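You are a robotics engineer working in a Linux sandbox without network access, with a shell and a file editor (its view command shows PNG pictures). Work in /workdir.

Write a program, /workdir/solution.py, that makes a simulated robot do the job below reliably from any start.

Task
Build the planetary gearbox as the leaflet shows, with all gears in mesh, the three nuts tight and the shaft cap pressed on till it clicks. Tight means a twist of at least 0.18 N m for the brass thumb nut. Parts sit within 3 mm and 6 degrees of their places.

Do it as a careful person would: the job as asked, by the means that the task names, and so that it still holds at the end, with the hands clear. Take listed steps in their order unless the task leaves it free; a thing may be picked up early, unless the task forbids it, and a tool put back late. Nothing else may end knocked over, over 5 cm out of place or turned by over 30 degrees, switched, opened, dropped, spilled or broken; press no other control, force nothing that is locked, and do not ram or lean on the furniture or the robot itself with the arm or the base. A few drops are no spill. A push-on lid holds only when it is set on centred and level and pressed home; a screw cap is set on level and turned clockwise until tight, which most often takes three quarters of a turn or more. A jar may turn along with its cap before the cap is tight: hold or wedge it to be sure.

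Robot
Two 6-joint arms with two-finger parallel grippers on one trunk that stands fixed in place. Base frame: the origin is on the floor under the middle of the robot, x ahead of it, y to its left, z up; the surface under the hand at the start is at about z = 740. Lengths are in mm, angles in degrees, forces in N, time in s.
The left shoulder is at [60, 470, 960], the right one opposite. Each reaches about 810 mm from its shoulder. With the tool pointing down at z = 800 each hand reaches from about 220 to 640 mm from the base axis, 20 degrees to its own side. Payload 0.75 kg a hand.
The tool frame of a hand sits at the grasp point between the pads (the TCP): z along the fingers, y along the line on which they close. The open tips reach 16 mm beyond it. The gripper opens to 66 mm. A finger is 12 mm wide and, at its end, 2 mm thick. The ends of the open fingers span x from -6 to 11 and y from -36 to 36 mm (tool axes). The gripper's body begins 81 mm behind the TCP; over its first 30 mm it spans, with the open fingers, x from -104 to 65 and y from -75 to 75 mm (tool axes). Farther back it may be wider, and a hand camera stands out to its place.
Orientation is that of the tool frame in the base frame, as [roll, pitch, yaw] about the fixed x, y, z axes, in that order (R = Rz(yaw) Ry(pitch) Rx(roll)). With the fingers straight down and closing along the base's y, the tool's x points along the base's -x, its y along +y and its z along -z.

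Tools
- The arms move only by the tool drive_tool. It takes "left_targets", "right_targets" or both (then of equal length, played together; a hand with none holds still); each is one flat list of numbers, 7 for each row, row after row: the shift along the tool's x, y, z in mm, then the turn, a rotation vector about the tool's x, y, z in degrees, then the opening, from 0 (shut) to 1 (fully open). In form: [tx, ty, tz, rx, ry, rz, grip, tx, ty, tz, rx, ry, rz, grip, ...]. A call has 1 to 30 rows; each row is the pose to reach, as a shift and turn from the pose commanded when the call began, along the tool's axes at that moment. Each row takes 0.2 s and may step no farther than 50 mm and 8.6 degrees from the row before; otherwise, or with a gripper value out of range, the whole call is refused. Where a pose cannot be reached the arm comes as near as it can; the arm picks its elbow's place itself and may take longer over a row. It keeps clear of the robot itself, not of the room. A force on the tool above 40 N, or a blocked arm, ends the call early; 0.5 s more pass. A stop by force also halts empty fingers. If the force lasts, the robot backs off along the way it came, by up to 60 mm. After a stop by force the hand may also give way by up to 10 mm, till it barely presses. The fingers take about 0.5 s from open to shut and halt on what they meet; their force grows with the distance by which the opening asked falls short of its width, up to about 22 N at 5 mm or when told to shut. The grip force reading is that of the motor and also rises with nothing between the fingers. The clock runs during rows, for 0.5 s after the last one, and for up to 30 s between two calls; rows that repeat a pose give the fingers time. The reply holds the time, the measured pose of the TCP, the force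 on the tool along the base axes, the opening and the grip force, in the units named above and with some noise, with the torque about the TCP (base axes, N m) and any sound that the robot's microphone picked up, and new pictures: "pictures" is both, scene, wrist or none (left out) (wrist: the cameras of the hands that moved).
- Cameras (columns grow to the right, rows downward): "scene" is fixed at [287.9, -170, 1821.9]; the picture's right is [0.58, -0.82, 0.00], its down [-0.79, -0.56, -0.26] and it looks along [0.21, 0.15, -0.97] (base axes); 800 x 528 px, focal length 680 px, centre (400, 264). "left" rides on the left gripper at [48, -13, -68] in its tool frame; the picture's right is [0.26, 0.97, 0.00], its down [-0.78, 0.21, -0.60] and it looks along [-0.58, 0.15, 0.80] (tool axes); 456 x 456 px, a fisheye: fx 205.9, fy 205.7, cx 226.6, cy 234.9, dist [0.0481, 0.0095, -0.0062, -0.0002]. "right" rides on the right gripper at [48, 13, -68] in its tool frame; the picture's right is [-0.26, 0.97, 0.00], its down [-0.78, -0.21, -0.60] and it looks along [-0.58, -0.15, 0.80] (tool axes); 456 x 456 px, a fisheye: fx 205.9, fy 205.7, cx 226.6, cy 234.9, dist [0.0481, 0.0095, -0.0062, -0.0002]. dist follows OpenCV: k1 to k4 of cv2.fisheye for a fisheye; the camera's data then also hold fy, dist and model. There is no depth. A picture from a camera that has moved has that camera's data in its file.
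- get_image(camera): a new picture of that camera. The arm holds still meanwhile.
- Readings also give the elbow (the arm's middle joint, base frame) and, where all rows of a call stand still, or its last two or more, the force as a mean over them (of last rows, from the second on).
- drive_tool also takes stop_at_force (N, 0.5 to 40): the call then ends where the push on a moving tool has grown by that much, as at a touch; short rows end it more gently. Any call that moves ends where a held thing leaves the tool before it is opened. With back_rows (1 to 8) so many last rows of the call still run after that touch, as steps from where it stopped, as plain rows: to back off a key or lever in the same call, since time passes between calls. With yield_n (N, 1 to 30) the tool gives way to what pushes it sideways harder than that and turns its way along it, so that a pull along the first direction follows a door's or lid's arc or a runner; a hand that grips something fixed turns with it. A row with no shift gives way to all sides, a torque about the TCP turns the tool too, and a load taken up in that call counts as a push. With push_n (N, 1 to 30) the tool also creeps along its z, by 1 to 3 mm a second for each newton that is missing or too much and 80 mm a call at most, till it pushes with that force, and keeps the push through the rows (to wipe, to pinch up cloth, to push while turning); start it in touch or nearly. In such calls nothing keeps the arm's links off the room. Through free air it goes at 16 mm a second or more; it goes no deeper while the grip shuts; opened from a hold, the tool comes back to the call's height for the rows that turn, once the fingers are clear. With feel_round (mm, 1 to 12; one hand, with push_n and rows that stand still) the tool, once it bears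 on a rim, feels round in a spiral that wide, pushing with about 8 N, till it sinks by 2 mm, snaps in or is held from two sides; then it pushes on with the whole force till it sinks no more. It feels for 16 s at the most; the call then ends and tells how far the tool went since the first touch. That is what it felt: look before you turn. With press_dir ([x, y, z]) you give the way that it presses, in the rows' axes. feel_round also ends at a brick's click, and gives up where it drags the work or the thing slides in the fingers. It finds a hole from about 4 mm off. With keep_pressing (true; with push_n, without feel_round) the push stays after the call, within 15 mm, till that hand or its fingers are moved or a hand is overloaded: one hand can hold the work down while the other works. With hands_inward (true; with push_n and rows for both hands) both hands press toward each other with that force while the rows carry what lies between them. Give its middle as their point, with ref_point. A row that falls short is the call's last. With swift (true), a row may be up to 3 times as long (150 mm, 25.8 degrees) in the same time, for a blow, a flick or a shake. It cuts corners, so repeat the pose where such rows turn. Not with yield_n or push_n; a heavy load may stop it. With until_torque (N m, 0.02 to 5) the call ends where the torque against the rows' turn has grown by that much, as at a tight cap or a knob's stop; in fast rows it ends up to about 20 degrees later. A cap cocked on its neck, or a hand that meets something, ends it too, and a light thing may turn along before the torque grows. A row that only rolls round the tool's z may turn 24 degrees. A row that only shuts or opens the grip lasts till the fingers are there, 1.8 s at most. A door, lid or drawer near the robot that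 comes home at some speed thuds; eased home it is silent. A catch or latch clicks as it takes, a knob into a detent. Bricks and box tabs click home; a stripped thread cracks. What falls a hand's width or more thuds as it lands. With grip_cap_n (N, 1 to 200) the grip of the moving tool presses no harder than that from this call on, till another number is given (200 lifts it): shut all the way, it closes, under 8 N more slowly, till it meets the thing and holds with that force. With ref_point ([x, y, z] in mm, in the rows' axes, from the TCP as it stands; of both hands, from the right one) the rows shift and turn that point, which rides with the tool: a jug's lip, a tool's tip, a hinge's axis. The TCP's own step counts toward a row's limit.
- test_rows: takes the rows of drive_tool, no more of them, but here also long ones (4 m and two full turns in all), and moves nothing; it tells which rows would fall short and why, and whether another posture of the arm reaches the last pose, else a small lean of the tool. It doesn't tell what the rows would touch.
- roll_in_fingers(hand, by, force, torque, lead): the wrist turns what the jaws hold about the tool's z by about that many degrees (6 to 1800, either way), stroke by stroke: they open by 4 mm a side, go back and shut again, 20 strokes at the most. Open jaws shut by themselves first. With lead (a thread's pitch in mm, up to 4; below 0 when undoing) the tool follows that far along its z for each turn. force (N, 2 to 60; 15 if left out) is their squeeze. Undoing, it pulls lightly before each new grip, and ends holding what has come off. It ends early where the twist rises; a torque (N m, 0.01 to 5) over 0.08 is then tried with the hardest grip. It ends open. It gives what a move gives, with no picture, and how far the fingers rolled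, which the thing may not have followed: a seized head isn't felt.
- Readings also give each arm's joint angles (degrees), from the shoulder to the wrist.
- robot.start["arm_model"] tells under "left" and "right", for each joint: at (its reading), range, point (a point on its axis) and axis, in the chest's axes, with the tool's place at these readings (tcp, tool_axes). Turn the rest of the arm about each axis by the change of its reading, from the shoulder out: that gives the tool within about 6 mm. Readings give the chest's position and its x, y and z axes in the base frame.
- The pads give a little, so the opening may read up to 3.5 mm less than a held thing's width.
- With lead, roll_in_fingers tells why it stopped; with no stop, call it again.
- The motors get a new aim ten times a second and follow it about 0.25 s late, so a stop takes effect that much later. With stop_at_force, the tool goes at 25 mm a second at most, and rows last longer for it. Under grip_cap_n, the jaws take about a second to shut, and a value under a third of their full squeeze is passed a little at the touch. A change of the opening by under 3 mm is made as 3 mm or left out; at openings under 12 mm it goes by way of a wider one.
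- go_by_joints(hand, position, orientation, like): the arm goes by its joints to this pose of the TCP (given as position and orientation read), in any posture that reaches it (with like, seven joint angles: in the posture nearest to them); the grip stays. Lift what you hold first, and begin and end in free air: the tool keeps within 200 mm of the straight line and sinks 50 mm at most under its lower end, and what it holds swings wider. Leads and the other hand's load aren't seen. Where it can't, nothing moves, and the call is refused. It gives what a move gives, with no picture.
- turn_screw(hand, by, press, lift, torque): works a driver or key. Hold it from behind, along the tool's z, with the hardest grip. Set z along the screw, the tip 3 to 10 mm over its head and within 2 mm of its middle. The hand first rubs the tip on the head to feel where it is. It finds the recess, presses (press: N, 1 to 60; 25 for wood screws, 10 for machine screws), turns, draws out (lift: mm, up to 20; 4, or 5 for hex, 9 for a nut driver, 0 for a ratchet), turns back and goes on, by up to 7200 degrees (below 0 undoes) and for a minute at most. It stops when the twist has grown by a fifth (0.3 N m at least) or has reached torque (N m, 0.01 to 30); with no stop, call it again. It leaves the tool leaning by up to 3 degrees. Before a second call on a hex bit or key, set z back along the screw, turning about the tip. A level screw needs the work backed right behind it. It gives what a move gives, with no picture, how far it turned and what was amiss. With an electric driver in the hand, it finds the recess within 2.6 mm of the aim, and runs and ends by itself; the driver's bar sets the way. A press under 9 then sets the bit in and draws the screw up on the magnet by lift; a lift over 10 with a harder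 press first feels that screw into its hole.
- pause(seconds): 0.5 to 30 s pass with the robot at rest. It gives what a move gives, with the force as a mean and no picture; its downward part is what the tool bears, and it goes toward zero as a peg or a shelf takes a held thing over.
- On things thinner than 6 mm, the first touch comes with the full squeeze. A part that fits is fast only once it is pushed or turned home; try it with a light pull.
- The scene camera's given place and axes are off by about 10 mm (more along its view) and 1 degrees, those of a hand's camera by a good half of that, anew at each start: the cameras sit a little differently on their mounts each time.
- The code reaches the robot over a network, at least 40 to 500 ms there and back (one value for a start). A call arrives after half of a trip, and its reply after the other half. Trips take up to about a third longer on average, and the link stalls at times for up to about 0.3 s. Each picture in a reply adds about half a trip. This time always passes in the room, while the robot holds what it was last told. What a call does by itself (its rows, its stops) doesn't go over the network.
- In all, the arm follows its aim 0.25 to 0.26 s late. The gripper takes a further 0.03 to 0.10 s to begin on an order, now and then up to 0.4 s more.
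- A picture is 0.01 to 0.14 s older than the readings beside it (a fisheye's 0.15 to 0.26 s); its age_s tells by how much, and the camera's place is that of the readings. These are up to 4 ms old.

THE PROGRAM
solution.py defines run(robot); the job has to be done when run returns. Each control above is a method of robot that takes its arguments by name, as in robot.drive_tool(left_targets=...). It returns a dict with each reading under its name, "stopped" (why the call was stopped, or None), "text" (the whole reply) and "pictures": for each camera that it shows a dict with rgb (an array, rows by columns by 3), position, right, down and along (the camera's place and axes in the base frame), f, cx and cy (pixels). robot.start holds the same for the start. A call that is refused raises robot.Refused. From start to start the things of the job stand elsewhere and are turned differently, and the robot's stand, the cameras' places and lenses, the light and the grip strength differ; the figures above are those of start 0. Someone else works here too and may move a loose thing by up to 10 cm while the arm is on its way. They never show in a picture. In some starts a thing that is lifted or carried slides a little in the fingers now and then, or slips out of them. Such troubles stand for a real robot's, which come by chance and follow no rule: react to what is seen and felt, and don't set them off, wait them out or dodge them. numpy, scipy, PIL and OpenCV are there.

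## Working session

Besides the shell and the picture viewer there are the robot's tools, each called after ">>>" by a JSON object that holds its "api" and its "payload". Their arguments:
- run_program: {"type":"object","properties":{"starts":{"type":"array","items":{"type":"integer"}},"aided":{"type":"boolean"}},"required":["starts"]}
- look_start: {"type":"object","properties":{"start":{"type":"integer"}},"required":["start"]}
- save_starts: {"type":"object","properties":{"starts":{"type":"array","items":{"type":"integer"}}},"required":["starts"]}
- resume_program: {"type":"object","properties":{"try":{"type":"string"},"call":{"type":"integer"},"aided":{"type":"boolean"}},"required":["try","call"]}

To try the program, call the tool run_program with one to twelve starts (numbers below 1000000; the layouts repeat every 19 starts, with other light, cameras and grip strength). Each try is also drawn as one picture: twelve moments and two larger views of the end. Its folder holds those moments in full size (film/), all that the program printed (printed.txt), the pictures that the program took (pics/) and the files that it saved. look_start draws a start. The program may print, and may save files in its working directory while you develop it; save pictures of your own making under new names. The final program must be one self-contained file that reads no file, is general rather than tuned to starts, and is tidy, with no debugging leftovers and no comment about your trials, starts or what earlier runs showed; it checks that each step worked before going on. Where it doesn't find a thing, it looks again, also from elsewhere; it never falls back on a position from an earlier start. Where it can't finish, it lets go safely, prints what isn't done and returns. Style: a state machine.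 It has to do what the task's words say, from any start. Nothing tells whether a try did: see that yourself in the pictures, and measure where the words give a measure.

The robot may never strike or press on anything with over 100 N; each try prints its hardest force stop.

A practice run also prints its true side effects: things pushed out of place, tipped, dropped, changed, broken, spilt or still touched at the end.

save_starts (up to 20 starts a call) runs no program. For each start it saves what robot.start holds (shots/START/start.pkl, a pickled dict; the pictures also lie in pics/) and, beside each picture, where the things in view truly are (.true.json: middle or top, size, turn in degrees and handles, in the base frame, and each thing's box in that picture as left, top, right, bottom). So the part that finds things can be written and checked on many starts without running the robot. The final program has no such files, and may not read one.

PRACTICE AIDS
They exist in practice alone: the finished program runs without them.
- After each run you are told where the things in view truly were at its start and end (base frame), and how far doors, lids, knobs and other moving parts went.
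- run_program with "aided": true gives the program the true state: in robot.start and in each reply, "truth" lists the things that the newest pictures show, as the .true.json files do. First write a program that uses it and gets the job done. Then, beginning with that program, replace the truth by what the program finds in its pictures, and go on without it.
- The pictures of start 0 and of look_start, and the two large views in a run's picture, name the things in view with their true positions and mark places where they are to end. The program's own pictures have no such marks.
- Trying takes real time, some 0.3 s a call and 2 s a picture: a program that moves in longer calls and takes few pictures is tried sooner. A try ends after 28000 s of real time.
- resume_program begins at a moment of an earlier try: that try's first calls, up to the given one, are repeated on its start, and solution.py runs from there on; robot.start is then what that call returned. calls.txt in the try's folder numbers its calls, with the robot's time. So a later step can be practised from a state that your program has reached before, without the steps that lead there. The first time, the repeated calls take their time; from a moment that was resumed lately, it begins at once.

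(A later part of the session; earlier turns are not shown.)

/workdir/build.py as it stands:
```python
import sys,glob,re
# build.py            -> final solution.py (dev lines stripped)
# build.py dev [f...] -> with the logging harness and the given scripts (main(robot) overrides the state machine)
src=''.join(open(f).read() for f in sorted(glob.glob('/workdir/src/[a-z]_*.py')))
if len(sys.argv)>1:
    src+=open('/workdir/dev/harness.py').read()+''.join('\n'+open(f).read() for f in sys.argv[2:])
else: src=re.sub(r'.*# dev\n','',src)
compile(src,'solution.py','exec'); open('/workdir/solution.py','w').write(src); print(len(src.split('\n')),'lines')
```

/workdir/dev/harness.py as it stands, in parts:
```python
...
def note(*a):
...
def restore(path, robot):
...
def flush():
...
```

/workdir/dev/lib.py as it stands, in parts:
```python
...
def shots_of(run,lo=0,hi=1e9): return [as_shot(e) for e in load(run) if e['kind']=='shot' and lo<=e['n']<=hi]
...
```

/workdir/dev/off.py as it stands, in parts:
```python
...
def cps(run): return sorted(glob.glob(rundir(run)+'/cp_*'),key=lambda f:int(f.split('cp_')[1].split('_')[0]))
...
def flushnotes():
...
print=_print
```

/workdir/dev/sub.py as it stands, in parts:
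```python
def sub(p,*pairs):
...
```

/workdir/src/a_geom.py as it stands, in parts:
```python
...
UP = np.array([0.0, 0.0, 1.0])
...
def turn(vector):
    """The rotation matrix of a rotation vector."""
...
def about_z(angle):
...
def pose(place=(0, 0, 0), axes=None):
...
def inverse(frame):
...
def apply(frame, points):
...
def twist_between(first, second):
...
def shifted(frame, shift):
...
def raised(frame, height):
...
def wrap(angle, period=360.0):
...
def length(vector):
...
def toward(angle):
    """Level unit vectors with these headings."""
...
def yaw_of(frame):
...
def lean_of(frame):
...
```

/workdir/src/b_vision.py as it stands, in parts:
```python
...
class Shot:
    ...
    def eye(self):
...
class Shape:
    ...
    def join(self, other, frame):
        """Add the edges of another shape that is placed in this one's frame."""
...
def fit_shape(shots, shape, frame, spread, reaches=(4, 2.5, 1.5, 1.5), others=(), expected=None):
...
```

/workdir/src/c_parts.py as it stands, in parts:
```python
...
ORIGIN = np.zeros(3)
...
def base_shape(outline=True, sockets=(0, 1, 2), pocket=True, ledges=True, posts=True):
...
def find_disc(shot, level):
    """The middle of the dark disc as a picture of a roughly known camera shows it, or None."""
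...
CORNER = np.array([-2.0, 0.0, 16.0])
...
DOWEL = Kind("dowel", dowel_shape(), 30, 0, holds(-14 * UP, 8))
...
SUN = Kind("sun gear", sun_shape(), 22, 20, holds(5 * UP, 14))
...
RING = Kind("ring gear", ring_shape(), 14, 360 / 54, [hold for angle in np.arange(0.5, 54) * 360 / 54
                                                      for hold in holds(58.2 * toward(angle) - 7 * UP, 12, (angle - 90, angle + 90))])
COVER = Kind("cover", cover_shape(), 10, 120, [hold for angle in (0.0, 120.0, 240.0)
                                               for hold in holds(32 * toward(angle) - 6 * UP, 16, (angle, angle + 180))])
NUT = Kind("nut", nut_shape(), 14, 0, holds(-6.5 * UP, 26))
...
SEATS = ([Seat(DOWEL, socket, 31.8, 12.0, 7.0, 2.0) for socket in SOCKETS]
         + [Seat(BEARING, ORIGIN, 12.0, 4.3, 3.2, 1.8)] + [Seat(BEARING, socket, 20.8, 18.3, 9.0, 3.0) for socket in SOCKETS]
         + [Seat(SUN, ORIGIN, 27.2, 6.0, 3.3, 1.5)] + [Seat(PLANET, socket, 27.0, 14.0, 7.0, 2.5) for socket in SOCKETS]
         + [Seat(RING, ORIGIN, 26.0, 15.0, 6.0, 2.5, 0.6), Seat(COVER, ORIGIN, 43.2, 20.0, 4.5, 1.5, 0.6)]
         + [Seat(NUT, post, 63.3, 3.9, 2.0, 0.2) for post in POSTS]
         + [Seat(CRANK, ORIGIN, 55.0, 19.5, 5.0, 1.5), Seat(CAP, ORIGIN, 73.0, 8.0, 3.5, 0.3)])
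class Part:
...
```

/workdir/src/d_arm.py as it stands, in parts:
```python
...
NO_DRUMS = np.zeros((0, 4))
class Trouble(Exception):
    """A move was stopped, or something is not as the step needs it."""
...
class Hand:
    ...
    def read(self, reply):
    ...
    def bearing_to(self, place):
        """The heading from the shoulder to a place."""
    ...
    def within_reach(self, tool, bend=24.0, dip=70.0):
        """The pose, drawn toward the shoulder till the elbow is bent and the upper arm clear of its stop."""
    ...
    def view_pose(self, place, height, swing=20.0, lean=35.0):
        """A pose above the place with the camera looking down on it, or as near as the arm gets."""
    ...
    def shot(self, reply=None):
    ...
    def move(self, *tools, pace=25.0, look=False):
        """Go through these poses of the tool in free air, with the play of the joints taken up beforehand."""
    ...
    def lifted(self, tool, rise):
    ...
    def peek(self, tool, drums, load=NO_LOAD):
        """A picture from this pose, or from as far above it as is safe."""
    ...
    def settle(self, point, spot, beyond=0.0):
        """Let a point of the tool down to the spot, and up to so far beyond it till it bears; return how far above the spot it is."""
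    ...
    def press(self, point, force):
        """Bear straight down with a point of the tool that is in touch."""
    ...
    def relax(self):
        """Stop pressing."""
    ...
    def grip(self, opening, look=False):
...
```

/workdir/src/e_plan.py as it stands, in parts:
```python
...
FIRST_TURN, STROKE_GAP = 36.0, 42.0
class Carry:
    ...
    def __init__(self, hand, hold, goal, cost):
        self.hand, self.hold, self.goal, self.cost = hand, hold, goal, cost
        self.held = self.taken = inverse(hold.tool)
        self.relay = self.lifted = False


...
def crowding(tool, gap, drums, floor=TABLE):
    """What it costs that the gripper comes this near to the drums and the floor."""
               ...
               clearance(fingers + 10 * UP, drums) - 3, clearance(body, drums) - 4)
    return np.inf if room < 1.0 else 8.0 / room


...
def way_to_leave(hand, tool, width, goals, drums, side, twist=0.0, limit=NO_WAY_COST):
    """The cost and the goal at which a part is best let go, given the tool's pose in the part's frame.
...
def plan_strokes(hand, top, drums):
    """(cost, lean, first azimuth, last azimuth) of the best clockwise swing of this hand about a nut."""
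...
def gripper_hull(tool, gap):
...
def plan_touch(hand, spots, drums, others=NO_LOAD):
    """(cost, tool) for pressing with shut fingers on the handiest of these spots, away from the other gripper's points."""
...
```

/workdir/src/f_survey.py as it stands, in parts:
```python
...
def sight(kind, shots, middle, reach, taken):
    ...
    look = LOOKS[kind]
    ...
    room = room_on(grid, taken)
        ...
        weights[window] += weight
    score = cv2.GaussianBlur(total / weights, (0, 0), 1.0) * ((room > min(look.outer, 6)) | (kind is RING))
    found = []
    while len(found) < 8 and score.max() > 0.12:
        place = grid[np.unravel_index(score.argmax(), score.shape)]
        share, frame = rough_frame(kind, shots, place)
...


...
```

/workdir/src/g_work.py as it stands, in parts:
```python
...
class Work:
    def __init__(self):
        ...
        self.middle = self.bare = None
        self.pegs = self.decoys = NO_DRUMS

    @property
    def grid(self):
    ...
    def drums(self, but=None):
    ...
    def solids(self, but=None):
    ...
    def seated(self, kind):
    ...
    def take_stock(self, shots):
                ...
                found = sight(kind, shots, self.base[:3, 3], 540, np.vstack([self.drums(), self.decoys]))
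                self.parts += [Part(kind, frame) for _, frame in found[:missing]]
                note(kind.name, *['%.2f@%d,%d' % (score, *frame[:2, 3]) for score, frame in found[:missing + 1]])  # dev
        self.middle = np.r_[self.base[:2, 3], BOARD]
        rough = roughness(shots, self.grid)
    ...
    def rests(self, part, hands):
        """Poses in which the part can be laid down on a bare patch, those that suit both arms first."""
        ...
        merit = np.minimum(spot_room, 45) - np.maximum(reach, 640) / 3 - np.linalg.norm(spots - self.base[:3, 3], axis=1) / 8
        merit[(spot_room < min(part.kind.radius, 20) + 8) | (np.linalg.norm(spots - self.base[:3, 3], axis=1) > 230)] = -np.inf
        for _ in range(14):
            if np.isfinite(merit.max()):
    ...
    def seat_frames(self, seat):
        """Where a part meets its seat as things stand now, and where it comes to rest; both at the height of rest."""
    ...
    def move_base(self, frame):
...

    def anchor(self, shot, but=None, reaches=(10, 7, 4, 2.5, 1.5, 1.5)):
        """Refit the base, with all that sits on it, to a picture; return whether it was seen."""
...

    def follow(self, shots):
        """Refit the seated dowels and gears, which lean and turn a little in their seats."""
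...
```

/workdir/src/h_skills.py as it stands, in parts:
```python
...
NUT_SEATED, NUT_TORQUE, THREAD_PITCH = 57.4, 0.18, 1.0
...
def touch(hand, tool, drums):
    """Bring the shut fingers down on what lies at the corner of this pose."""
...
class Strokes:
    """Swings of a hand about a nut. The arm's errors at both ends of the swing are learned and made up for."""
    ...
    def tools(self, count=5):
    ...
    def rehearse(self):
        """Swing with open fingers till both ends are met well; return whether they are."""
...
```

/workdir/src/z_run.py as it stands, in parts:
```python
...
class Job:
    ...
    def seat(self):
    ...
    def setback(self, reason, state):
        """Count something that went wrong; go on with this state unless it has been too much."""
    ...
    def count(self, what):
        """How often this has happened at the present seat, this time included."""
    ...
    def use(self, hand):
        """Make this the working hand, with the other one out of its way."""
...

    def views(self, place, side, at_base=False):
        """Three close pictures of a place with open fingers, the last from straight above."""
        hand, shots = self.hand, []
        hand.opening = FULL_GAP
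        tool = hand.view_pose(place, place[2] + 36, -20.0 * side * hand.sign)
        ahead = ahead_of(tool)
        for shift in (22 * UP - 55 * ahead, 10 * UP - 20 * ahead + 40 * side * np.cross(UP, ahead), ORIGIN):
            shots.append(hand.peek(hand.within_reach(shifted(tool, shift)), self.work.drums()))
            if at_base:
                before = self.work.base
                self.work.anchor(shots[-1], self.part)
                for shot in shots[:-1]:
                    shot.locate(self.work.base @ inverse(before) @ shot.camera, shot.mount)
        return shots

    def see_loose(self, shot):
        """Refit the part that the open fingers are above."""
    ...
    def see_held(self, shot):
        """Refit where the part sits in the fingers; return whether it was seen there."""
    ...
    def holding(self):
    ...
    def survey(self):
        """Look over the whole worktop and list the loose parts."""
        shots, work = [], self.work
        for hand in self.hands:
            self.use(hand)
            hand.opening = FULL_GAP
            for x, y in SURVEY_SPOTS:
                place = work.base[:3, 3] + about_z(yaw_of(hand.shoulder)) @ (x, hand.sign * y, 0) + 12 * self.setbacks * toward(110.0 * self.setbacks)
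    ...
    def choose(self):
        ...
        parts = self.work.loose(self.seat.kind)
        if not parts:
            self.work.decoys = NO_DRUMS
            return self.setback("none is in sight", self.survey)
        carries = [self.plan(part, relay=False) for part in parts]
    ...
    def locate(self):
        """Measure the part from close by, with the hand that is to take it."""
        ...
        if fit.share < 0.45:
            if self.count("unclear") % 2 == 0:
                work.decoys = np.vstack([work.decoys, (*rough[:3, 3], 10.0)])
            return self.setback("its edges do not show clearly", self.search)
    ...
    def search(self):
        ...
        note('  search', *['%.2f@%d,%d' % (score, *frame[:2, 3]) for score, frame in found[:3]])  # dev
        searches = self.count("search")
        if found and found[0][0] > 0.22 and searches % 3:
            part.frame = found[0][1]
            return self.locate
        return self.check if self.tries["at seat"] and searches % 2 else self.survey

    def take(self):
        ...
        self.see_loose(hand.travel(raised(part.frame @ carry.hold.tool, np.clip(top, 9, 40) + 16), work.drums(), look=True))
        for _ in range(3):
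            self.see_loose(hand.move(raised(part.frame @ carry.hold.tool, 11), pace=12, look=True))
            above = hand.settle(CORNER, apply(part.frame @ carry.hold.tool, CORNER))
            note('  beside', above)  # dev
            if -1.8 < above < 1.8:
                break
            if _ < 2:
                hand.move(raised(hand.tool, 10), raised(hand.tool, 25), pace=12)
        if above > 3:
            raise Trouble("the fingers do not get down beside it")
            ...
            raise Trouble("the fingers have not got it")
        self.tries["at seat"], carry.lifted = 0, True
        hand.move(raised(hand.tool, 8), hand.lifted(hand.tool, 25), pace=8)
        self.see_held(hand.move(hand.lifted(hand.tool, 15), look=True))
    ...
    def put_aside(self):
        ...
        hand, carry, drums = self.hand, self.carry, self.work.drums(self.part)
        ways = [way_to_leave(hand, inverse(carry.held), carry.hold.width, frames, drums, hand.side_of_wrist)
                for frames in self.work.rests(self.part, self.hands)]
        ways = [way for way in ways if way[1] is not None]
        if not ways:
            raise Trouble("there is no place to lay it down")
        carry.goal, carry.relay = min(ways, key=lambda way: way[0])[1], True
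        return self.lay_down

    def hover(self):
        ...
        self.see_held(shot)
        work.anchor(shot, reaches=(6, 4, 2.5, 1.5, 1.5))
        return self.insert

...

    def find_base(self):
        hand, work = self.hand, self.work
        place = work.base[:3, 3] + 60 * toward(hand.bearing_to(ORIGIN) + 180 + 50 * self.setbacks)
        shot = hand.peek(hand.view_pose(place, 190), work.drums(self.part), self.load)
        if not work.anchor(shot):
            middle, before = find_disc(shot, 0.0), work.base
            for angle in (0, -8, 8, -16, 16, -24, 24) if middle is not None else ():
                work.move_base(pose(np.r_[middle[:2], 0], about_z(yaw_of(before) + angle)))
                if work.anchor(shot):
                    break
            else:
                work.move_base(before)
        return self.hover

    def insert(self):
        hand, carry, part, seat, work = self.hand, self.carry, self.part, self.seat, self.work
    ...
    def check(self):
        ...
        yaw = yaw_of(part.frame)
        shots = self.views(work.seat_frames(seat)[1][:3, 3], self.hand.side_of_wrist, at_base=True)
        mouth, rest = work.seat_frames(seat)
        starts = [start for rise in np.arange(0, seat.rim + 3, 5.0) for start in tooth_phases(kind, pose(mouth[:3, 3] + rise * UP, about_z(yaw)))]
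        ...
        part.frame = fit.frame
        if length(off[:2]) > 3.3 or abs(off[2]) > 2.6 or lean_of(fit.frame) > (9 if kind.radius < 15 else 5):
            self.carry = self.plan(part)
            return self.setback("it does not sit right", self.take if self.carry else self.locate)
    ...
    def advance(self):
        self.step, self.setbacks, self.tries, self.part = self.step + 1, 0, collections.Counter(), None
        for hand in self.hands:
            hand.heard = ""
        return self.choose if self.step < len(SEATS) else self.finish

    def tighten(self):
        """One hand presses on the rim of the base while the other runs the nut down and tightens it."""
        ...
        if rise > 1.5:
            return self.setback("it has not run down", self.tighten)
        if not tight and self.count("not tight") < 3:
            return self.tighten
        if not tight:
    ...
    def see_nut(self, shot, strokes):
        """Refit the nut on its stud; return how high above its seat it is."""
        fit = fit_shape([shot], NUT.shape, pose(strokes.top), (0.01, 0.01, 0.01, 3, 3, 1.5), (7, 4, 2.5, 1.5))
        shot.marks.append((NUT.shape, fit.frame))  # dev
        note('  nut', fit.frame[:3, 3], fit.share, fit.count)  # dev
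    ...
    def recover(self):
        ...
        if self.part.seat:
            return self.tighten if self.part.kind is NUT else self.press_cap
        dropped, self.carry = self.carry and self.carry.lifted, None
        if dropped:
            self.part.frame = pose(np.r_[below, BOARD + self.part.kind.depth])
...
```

```bash
cd /workdir; python3 - <<'E'
exec(open('dev/sub.py').read())
sub('src/e_plan.py','''    return np.inf if room < 1.0 else 8.0 / room
''','''    return 8.0 / room if room > 1.0 else 16.0 - 8.0 * room if room > -1.5 else np.inf
''')
sub('src/f_survey.py','''    score = cv2.GaussianBlur(total / weights, (0, 0), 1.0) * ((room > min(look.outer, 6)) | (kind is RING))
''','''    score = cv2.GaussianBlur(total / weights, (0, 0), 1.0)
    if kind is not RING:
        score *= (room > min(look.outer, 6)) * np.clip(room / (look.outer + 12), 0.6, 1)
''')
sub('src/g_work.py','''        self.pegs = self.decoys = NO_DRUMS
''','''        self.pegs = self.decoys = NO_DRUMS
        self.spares = {}
''','''                self.parts += [Part(kind, frame) for _, frame in found[:missing]]
''','''                self.parts += [Part(kind, frame) for _, frame in found[:missing]]
                self.spares[kind] = found[missing:]
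''','''| (np.linalg.norm(spots - self.base[:3, 3], axis=1) > 230)] = -np.inf
        for _ in range(14):''','''| (reach > 900)] = -np.inf
        for _ in range(18):''')
s=open('src/g_work.py').read()
a=s.index('    def anchor('); b=s.index('    def follow(')
s=s[:a]+'''    def fit_base(self, shot, but=None, reaches=(10, 7, 4, 2.5, 1.5, 1.5)):
        covers = [cover for cover in self.seated(COVER) if cover is not but]
        shape = base_shape(True, range(len(self.seated(DOWEL)), 3), not self.seated(SUN), not self.seated(RING), not covers)
        for cover in covers:
            shape.join(COVER.shape, inverse(self.base) @ cover.frame)
        level = pose(np.r_[self.base[:2, 3], 0], about_z(yaw_of(self.base)))
        fit = fit_shape([shot], shape, self.base, (0.2, 0.2, 1, 3, 3, 0.4), reaches, self.solids(), level)
        shot.marks[:] = [m for m in shot.marks if len(m[0].points) != len(shape.points)] + [(shape, fit.frame, self.solids())]  # dev
        return fit

    def anchor(self, shot, but=None, **options):
        """Refit the base, with all that sits on it, to a picture; return whether it was seen."""
        fit = self.fit_base(shot, but, **options)
        note('  base', twist_between(np.eye(4), fit.frame), fit.share, fit.count)  # dev
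        if fit.share > 0.53 and fit.count > 40:
            self.move_base(fit.frame)
        return fit.share > 0.53 and fit.count > 40

    def find_again(self, shot):
        """Like anchor, for a base that may have been shifted and turned."""
        before, fits = self.base, []
        for place in (before[:3, 3], find_disc(shot, 0.0)):
            for angle in np.arange(-42, 43, 6.0) if place is not None else ():
                self.move_base(pose(np.r_[place[:2], 0], about_z(yaw_of(before) + angle)))
                fits.append(self.fit_base(shot))
        self.move_base(max(fits, key=lambda fit: fit.count).frame)
        if self.anchor(shot):
            return True
        self.move_base(before)
        return False

'''+s[b:]
open('src/g_work.py','w').write(s)

sub('src/z_run.py','''        if not parts:
            self.work.decoys = NO_DRUMS
            return''','''        if not parts:
            return''',
'''        shots, work = [], self.work
        for hand in self.hands:
            self.use(hand)''','''        shots, work = [], self.work
        if self.count("survey") % 2 == 0:
            work.decoys = NO_DRUMS
        for hand in self.hands:
            self.use(hand)''',
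'''            if self.count("unclear") % 2 == 0:
''','''            if fit.share < 0.38 or self.count("unclear") % 2 == 0:
''',
'''        searches = self.count("search")
        if found and found[0][0] > 0.22 and searches % 3:
            part.frame = found[0][1]
            return self.locate
''','''        searches, spares = self.count("search"), work.spares[part.kind]
        if spares and spares[0][0] > max([score for score, _ in found], default=0) and not self.tries["lifted"]:
            found = [spares.pop(0)]
        if found and found[0][0] > 0.22 and searches % 3:
            part.frame = found[0][1]
            return self.locate
''',
'''        for _ in range(3):
            self.see_loose(hand.move(raised(part.frame @ carry.hold.tool, 11), pace=12, look=True))
            above = hand.settle(CORNER, apply(part.frame @ carry.hold.tool, CORNER))
            note('  beside', above)  # dev
            if -1.8 < above < 1.8:
                break
            if _ < 2:
                hand.move(raised(hand.tool, 10), raised(hand.tool, 25), pace=12)
''','''        for attempt in range(3):
            if attempt:
                hand.move(raised(hand.tool, 10), raised(hand.tool, 25), pace=12)
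            self.see_loose(hand.move(raised(part.frame @ carry.hold.tool, 11), pace=12, look=True))
            above = hand.settle(CORNER, apply(part.frame @ carry.hold.tool, CORNER))
            note('  beside', above)  # dev
            if abs(above) < 1.8:
                break
''',
'''        self.tries["at seat"], carry.lifted = 0, True
''','''        self.tries["at seat"], carry.source = 0, part.frame
        self.count("lifted")
''',
'''        ways = [way_to_leave(hand, inverse(carry.held), carry.hold.width, frames, drums, hand.side_of_wrist)
                for frames in self.work.rests(self.part, self.hands)]
        ways = [way for way in ways if way[1] is not None]
        if not ways:
            raise Trouble("there is no place to lay it down")
        carry.goal, carry.relay = min(ways, key=lambda way: way[0])[1], True
        return self.lay_down
''','''        ways = [way_to_leave(hand, inverse(carry.held), carry.hold.width, frames, drums, hand.side_of_wrist)
                for frames in self.work.rests(self.part, self.hands)]
        carry.goal = min([way for way in ways if way[1] is not None], key=lambda way: way[0], default=(0, carry.source))[1]
        carry.relay = True
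        return self.lay_down
''',
'''        dropped, self.carry = self.carry and self.carry.lifted, None
''','''        dropped, self.carry = self.carry and self.carry.source is not None, None
''')
sub('src/e_plan.py','''        self.relay = self.lifted = False
''','''        self.relay, self.source = False, None
''')
E
cat dev/sub.py
```

```text
def sub(p,*pairs):
    p='/workdir/'+p; s=open(p).read()
    for a,b in zip(pairs[::2],pairs[1::2]):
        assert s.count(a)==1,(p,s.count(a),a)
        s=s.replace(a,b)
    open(p,'w').write(s)
```

```bash
cd /workdir; python3 - <<'E'
exec(open('dev/sub.py').read())
s=open('src/z_run.py').read()
a=s.index('    def find_base('); b=s.index('    def insert(')
s=s[:a]+'''    def find_base(self):
        """Look at the base from high up, in case it has been shifted or turned."""
        hand, work = self.hand, self.work
        self.use(hand)
        place = work.base[:3, 3] + 60 * toward(hand.bearing_to(ORIGIN) + 180 + 50 * self.setbacks)
        shot = hand.peek(hand.view_pose(place, 170), work.drums(self.part), self.load)
        if self.holding():
            self.see_held(shot)
        if not work.find_again(shot):
            return self.setback("the base is not in sight", self.find_base)
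        if self.holding():
            return self.hover
        return self.choose if self.part is None else self.tighten if self.part.seat and self.part.kind is NUT else self.check

'''+s[b:]
open('src/z_run.py','w').write(s)
sub('src/z_run.py','''    def views(self, place, side, at_base=False):
        """Three close pictures of a place with open fingers, the last from straight above."""
        hand, shots = self.hand, []
''','''    def views(self, place, side):
        """Three close pictures of a place with open fingers, the last from straight above."""
        hand = self.hand
''','''        for shift in (22 * UP - 55 * ahead, 10 * UP - 20 * ahead + 40 * side * np.cross(UP, ahead), ORIGIN):
            shots.append(hand.peek(hand.within_reach(shifted(tool, shift)), self.work.drums()))
            if at_base:
                before = self.work.base
                self.work.anchor(shots[-1], self.part)
                for shot in shots[:-1]:
                    shot.locate(self.work.base @ inverse(before) @ shot.camera, shot.mount)
        return shots
''','''        return [hand.peek(hand.within_reach(shifted(tool, shift)), self.work.drums())
                for shift in (22 * UP - 55 * ahead, 10 * UP - 20 * ahead + 40 * side * np.cross(UP, ahead), ORIGIN)]
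''','''        shots = self.views(work.seat_frames(seat)[1][:3, 3], self.hand.side_of_wrist, at_base=True)
''','''        shots = self.views(work.seat_frames(seat)[1][:3, 3], self.hand.side_of_wrist)
        if not work.align(shots, part):
            return self.setback("the base is not where it was", self.find_base)
''','''        if length(off[:2]) > 3.3 or abs(off[2]) > 2.6 or lean_of(fit.frame) > (9 if kind.radius < 15 else 5):
''','''        low, high = (-7.5, 5.0) if kind is NUT else (-2.6, 2.6)
        if length(off[:2]) > 3.3 or not low < off[2] < high or lean_of(fit.frame) > (9 if kind.radius < 15 else 5):
''','''        self.step, self.setbacks, self.tries, self.part = self.step + 1, 0, collections.Counter(), None
        for hand in self.hands:
            hand.heard = ""
        return self.choose if self.step < len(SEATS) else self.finish
''','''        onward = self.find_base if self.seat.kind is NUT else self.choose
        self.step, self.setbacks, self.tries, self.part = self.step + 1, 0, collections.Counter(), None
        for hand in self.hands:
            hand.heard = ""
        return onward if self.step < len(SEATS) else self.finish
''','''        fit = fit_shape([shot], NUT.shape, pose(strokes.top), (0.01, 0.01, 0.01, 3, 3, 1.5), (7, 4, 2.5, 1.5))
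''','''        shifts = ORIGIN, *4 * toward(np.arange(0.0, 360.0, 60.0)), *8 * toward(np.arange(0.0, 360.0, 30.0))
        fit = max((fit_shape([shot], NUT.shape, pose(strokes.top + shift), (0.01, 0.01, 0.01, 3, 3, 1.5), (7, 4, 2.5, 1.5))
                   for shift in shifts), key=lambda fit: fit.count)
''','''            return self.tighten if self.part.kind is NUT else self.press_cap
        dropped''','''            return self.find_base
        dropped''',
'''            return self.setback("it has not run down", self.tighten)
''','''            return self.setback("it has not run down", self.find_base)
''','''self.count("not tight") < 3:
            return self.tighten''','''self.count("not tight") < 3:
            return self.find_base''',
'''        work.anchor(shot, reaches=(6, 4, 2.5, 1.5, 1.5))
''','''        work.anchor(shot, reaches=(6, 4, 2.5, 1.5, 1.5))
''')
sub('src/g_work.py','''    def find_again(self, shot):''','''    def align(self, shots, but):
        """Anchor the base to each picture in turn, and make their cameras agree on it; return whether it was seen."""
        seen = []
        for shot in shots:
            before = self.base
            if self.anchor(shot, but):
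                for earlier in seen:
                    earlier.locate(self.base @ inverse(before) @ earlier.camera, earlier.mount)
                seen.append(shot)
        return bool(seen)

    def find_again(self, shot):''')
E
cat > dev/p5.py <<'E'
from off import *
for run,lo in (('48:5',1022),('48:6',837),('48:19',583)):
    S=shots_of(run,lo-1)
    for f in cps(run):
        n=int(f.split('cp_')[1].split('_')[0])
        if n<lo: continue
        if 'check' in f:
            job=restore(f,None); shots=[s for s in S if n<s.n<=n+4][:3]
            for s in shots: job.hand.locate(s)
            print(run,n,'align',job.work.align(shots,job.part)); flushnotes()
            if run=='48:6':
                t=time.time(); print(job.work.find_again(shots[0]),time.time()-t); flushnotes()
        if 'hover' in f:
            job=restore(f,None); s=[s for s in S if s.n>n][0]; job.see_held(s); print(run,n,'hover',job.work.anchor(s),job.work.find_again(s)); flushnotes()
E
cd dev; python3 p5.py
```

```text
48:5 1022 align True
1022   base [ 0.07 -0.11  0.49 -7.87  5.98 -0.04] 0.75 146
1022   base [-0.04 -0.1   0.94 -8.38  6.16 -0.11] 0.7 185
1022   base [ 0.06 -0.04  0.8  -7.56  5.85 -0.12] 0.66 119
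48:5 1034 hover False False
1034   in hand [-0.06 -0.25 -0.01  0.4  -0.63 -0.78] 0.88 80
1034   base [ 0.01  0.01  2.5  -5.76  3.48 -0.05] 0.15 20
1034   base [ 0.   -0.   -8.96 -4.65  5.6  -0.02] 0.26 35
48:5 1038 hover False False
1038   in hand [-13.88 -11.92   0.03   0.35  -0.24  -1.58] 0.81 72
1038   base [-0.01 -0.    2.38 -1.15  5.84  0.03] 0.19 34
1038   base [  0.    -0.   -15.14  -3.33   1.15  -0.04] 0.3 52
48:6 849 hover False True
 849   in hand [-0.29  0.54  0.34  0.26  0.3   0.48] 0.69 61
 849   base [ 0.01 -0.   -1.1  -5.57  0.   -0.01] 0.12 40
 849   base [  0.3   -0.17  19.31 -31.49   2.45   0.18] 0.67 221
48:6 851 hover False True
 851   in hand [-0.33  0.58  0.34  0.06  0.34  0.36] 0.7 62
 851   base [ -0.03  -0.04   0.96 -31.22   3.11  -0.08] 0.28 103
 851   base [  0.17  -0.19  19.17 -31.64   2.27   0.24] 0.71 248
48:6 853 hover False True
 853   in hand [-0.33  0.54  0.34  0.15  0.18  0.38] 0.67 59
 853   base [  0.02  -0.05   1.81 -31.35   2.91   0.07] 0.39 90
 853   base [  0.15  -0.22  19.12 -31.78   2.08   0.39] 0.73 260
48:6 868 align False
 868   base [ -0.    -0.09  -1.73 -30.8    3.09   0.04] 0.31 118
 868   base [  0.02  -0.    -4.11 -30.7    3.11   0.01] 0.33 113
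 868   base [ -0.04  -0.11  -2.7  -31.26   3.19   0.14] 0.41 118
True 0.7269635200500488
 868   base [  0.23  -0.19  19.35 -31.57   2.18   0.32] 0.73 308
48:6 895 hover False True
 895   in hand [-0.09 -0.37 -0.58  0.77 -0.36 -0.14] 0.73 66
 895   base [  0.04   0.01  -3.43 -31.59   2.96  -0.11] 0.34 83
 895   base [  0.06  -0.05  19.09 -33.     1.92  -0.13] 0.67 263
48:19 583 align True
 583   base [ 0.06 -0.   -0.68 -0.74  2.37 -0.13] 0.8 307
 583   base [-0.02  0.04 -0.74 -0.43  2.19  0.19] 0.85 276
 583   base [ 0.05  0.01 -0.9  -0.69  2.94 -0.09] 0.79 181
```

```bash
cd /workdir; cat > dev/x50.py <<'E'
MAX_SETBACKS = 4
def strokes_trial(job, name, spots, drums, rows, force=12.0, n=6):
    part, work = job.part, job.work
    job.find_base()
    hand = job.hands[0]
    part.frame = pose(np.r_[apply(work.base, part.seat.place)[:2], part.place[2]])
    cost, *swing = plan_strokes(hand, np.r_[part.place[:2], NUT_SEATED], work.drums(part))
    swept = np.vstack([gripper_hull(tool, STROKE_GAP) for tool in Strokes(hand, part.place, *swing).tools()])
    _, hold = plan_touch(hand.partner, spots(work), drums(work), swept)
    note('TRIAL', name, swing, apply(hold, CORNER))
    job.use(hand)
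    hand.opening = STROKE_GAP + 2
    strokes = Strokes(hand, part.place.copy(), *swing)
    job.see_nut(hand.peek(raised(strokes.tools()[0], 25), work.drums()), strokes)
    touch(hand.partner, hold, work.drums())
    hand.partner.press(CORNER, force)
    job.see_nut(hand.move(raised(strokes.tools()[0], 12), pace=12, look=True), strokes)
    hand.settle(CORNER, apply(strokes.tools()[0], CORNER))
    strokes.rehearse()
    for r in rows:
        note('ROWS', r)
        for k in range(n):
            twist, shot = strokes.turn(r, look=k % 2 == 1)
            if shot:
                job.see_nut(shot, strokes)
    note('holder at', apply(hand.partner.tool, CORNER))
    hand.grip(STROKE_GAP)
    for each in job.hands:
        each.relax()
        each.move(raised(each.tool, 10), each.lifted(each.tool, 30), pace=12)
    flush()

def main(robot):
    if robot.start['t'] < 5:
        Job.tighten = lambda self: self.advance
        Job.tighten.__name__ = 'tighten'
        job = Job(robot)
        return job.run(job.calibrate)
    job = restore('/workdir/runs/048_start19/cp_586_tighten.pkl', robot)
    job.work.spares = {}
    rim = lambda work: [apply(work.base, 76 * toward(angle)) for angle in np.arange(0.0, 360.0, 10.0) if abs(wrap(angle, 120)) < 35]
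    arm = lambda r: lambda work: apply(work.seated(COVER)[0].frame, r * toward(np.array([0, 120, 240.])))
    but_cover = lambda work: work.drums(work.seated(COVER)[0])
    strokes_trial(job, 'rim', rim, lambda work: work.drums()[1:], (12, 8, 4), n=4)
    strokes_trial(job, 'arm 30', arm(30), but_cover, (4,))
    strokes_trial(job, 'arm 52', arm(52), but_cover, (4,))
E
python3 build.py dev dev/x50.py
```

```text
2375 lines
```

>>> {"api": "resume_program", "payload": {"try": "048_start19", "call": 586}}

```text
start 19: the program ran to its end; ended at 1209 s after 125 calls; force stops 0; side effects: none; picture: runs/049_start19/film.png
truly, at the start (base frame, mm): steel dowel middle [430.0, 150.0, 763.0], turned -90.0 degrees; planet gear middle [440.0, 395.0, 759.0], turned -90.0 degrees; steel dowel middle [488.0, 150.0, 763.0], turned -90.0 degrees; planet gear middle [445.0, 207.0, 755.0], turned -16.0 degrees; steel dowel middle [546.0, 150.0, 763.0], turned -90.0 degrees; planet gear middle [376.0, 145.0, 753.0], turned 53.0 degrees; blue bearing middle [510.0, 400.0, 757.0], turned -90.0 degrees; blue bearing middle [510.0, 340.0, 757.0], turned -90.0 degrees; blue bearing middle [510.0, 280.0, 757.0], turned -90.0 degrees; blue bearing middle [510.0, 220.0, 757.0], turned -90.0 degrees; sun gear middle [640.0, 210.0, 780.0], turned -90.0 degrees; ring gear middle [645.0, 360.0, 760.0], turned 148.0 degrees; three-armed cover middle [601.0, -320.0, 761.0], turned -90.0 degrees; hand crank middle [686.0, -87.0, 765.0], turned 92.0 degrees; brass thumb nut middle [435.0, -140.0, 758.0], turned -90.0 degrees; brass thumb nut middle [435.0, -205.0, 758.0], turned -90.0 degrees
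truly, at the end (base frame, mm): planet gear middle [497.0, -17.0, 778.0], turned -29.0 degrees; steel dowel middle [486.0, 44.0, 775.0], turned -137.0 degrees; planet gear middle [544.0, 23.0, 778.0], turned -72.0 degrees; steel dowel middle [544.0, 23.0, 775.0], turned -109.0 degrees; planet gear middle [486.0, 45.0, 778.0], turned 147.0 degrees; sun gear middle [509.0, 17.0, 792.0], turned -99.0 degrees; ring gear middle [510.0, 17.0, 778.0], turned 120.0 degrees; three-armed cover middle [490.0, 13.0, 797.0], turned -80.0 degrees; hand crank middle [686.0, -87.0, 765.0], turned 92.0 degrees; brass thumb nut middle [535.0, 87.0, 812.0], turned -117.0 degrees; brass thumb nut middle [434.0, -206.0, 758.0], turned -90.0 degrees; brass thumb nut middle [392.0, -275.0, 755.0], turned 119.0 degrees; gearbox base middle [509.0, 17.0, 779.0], turned -80.0 degrees; gearbox kit board middle [545.0, 9.0, 752.0], turned -90.0 degrees; gearbox leaflet middle [825.0, 10.0, 873.0], turned -90.0 degrees
[] 0 setbacks calls 711 real 497 cpu 10
```

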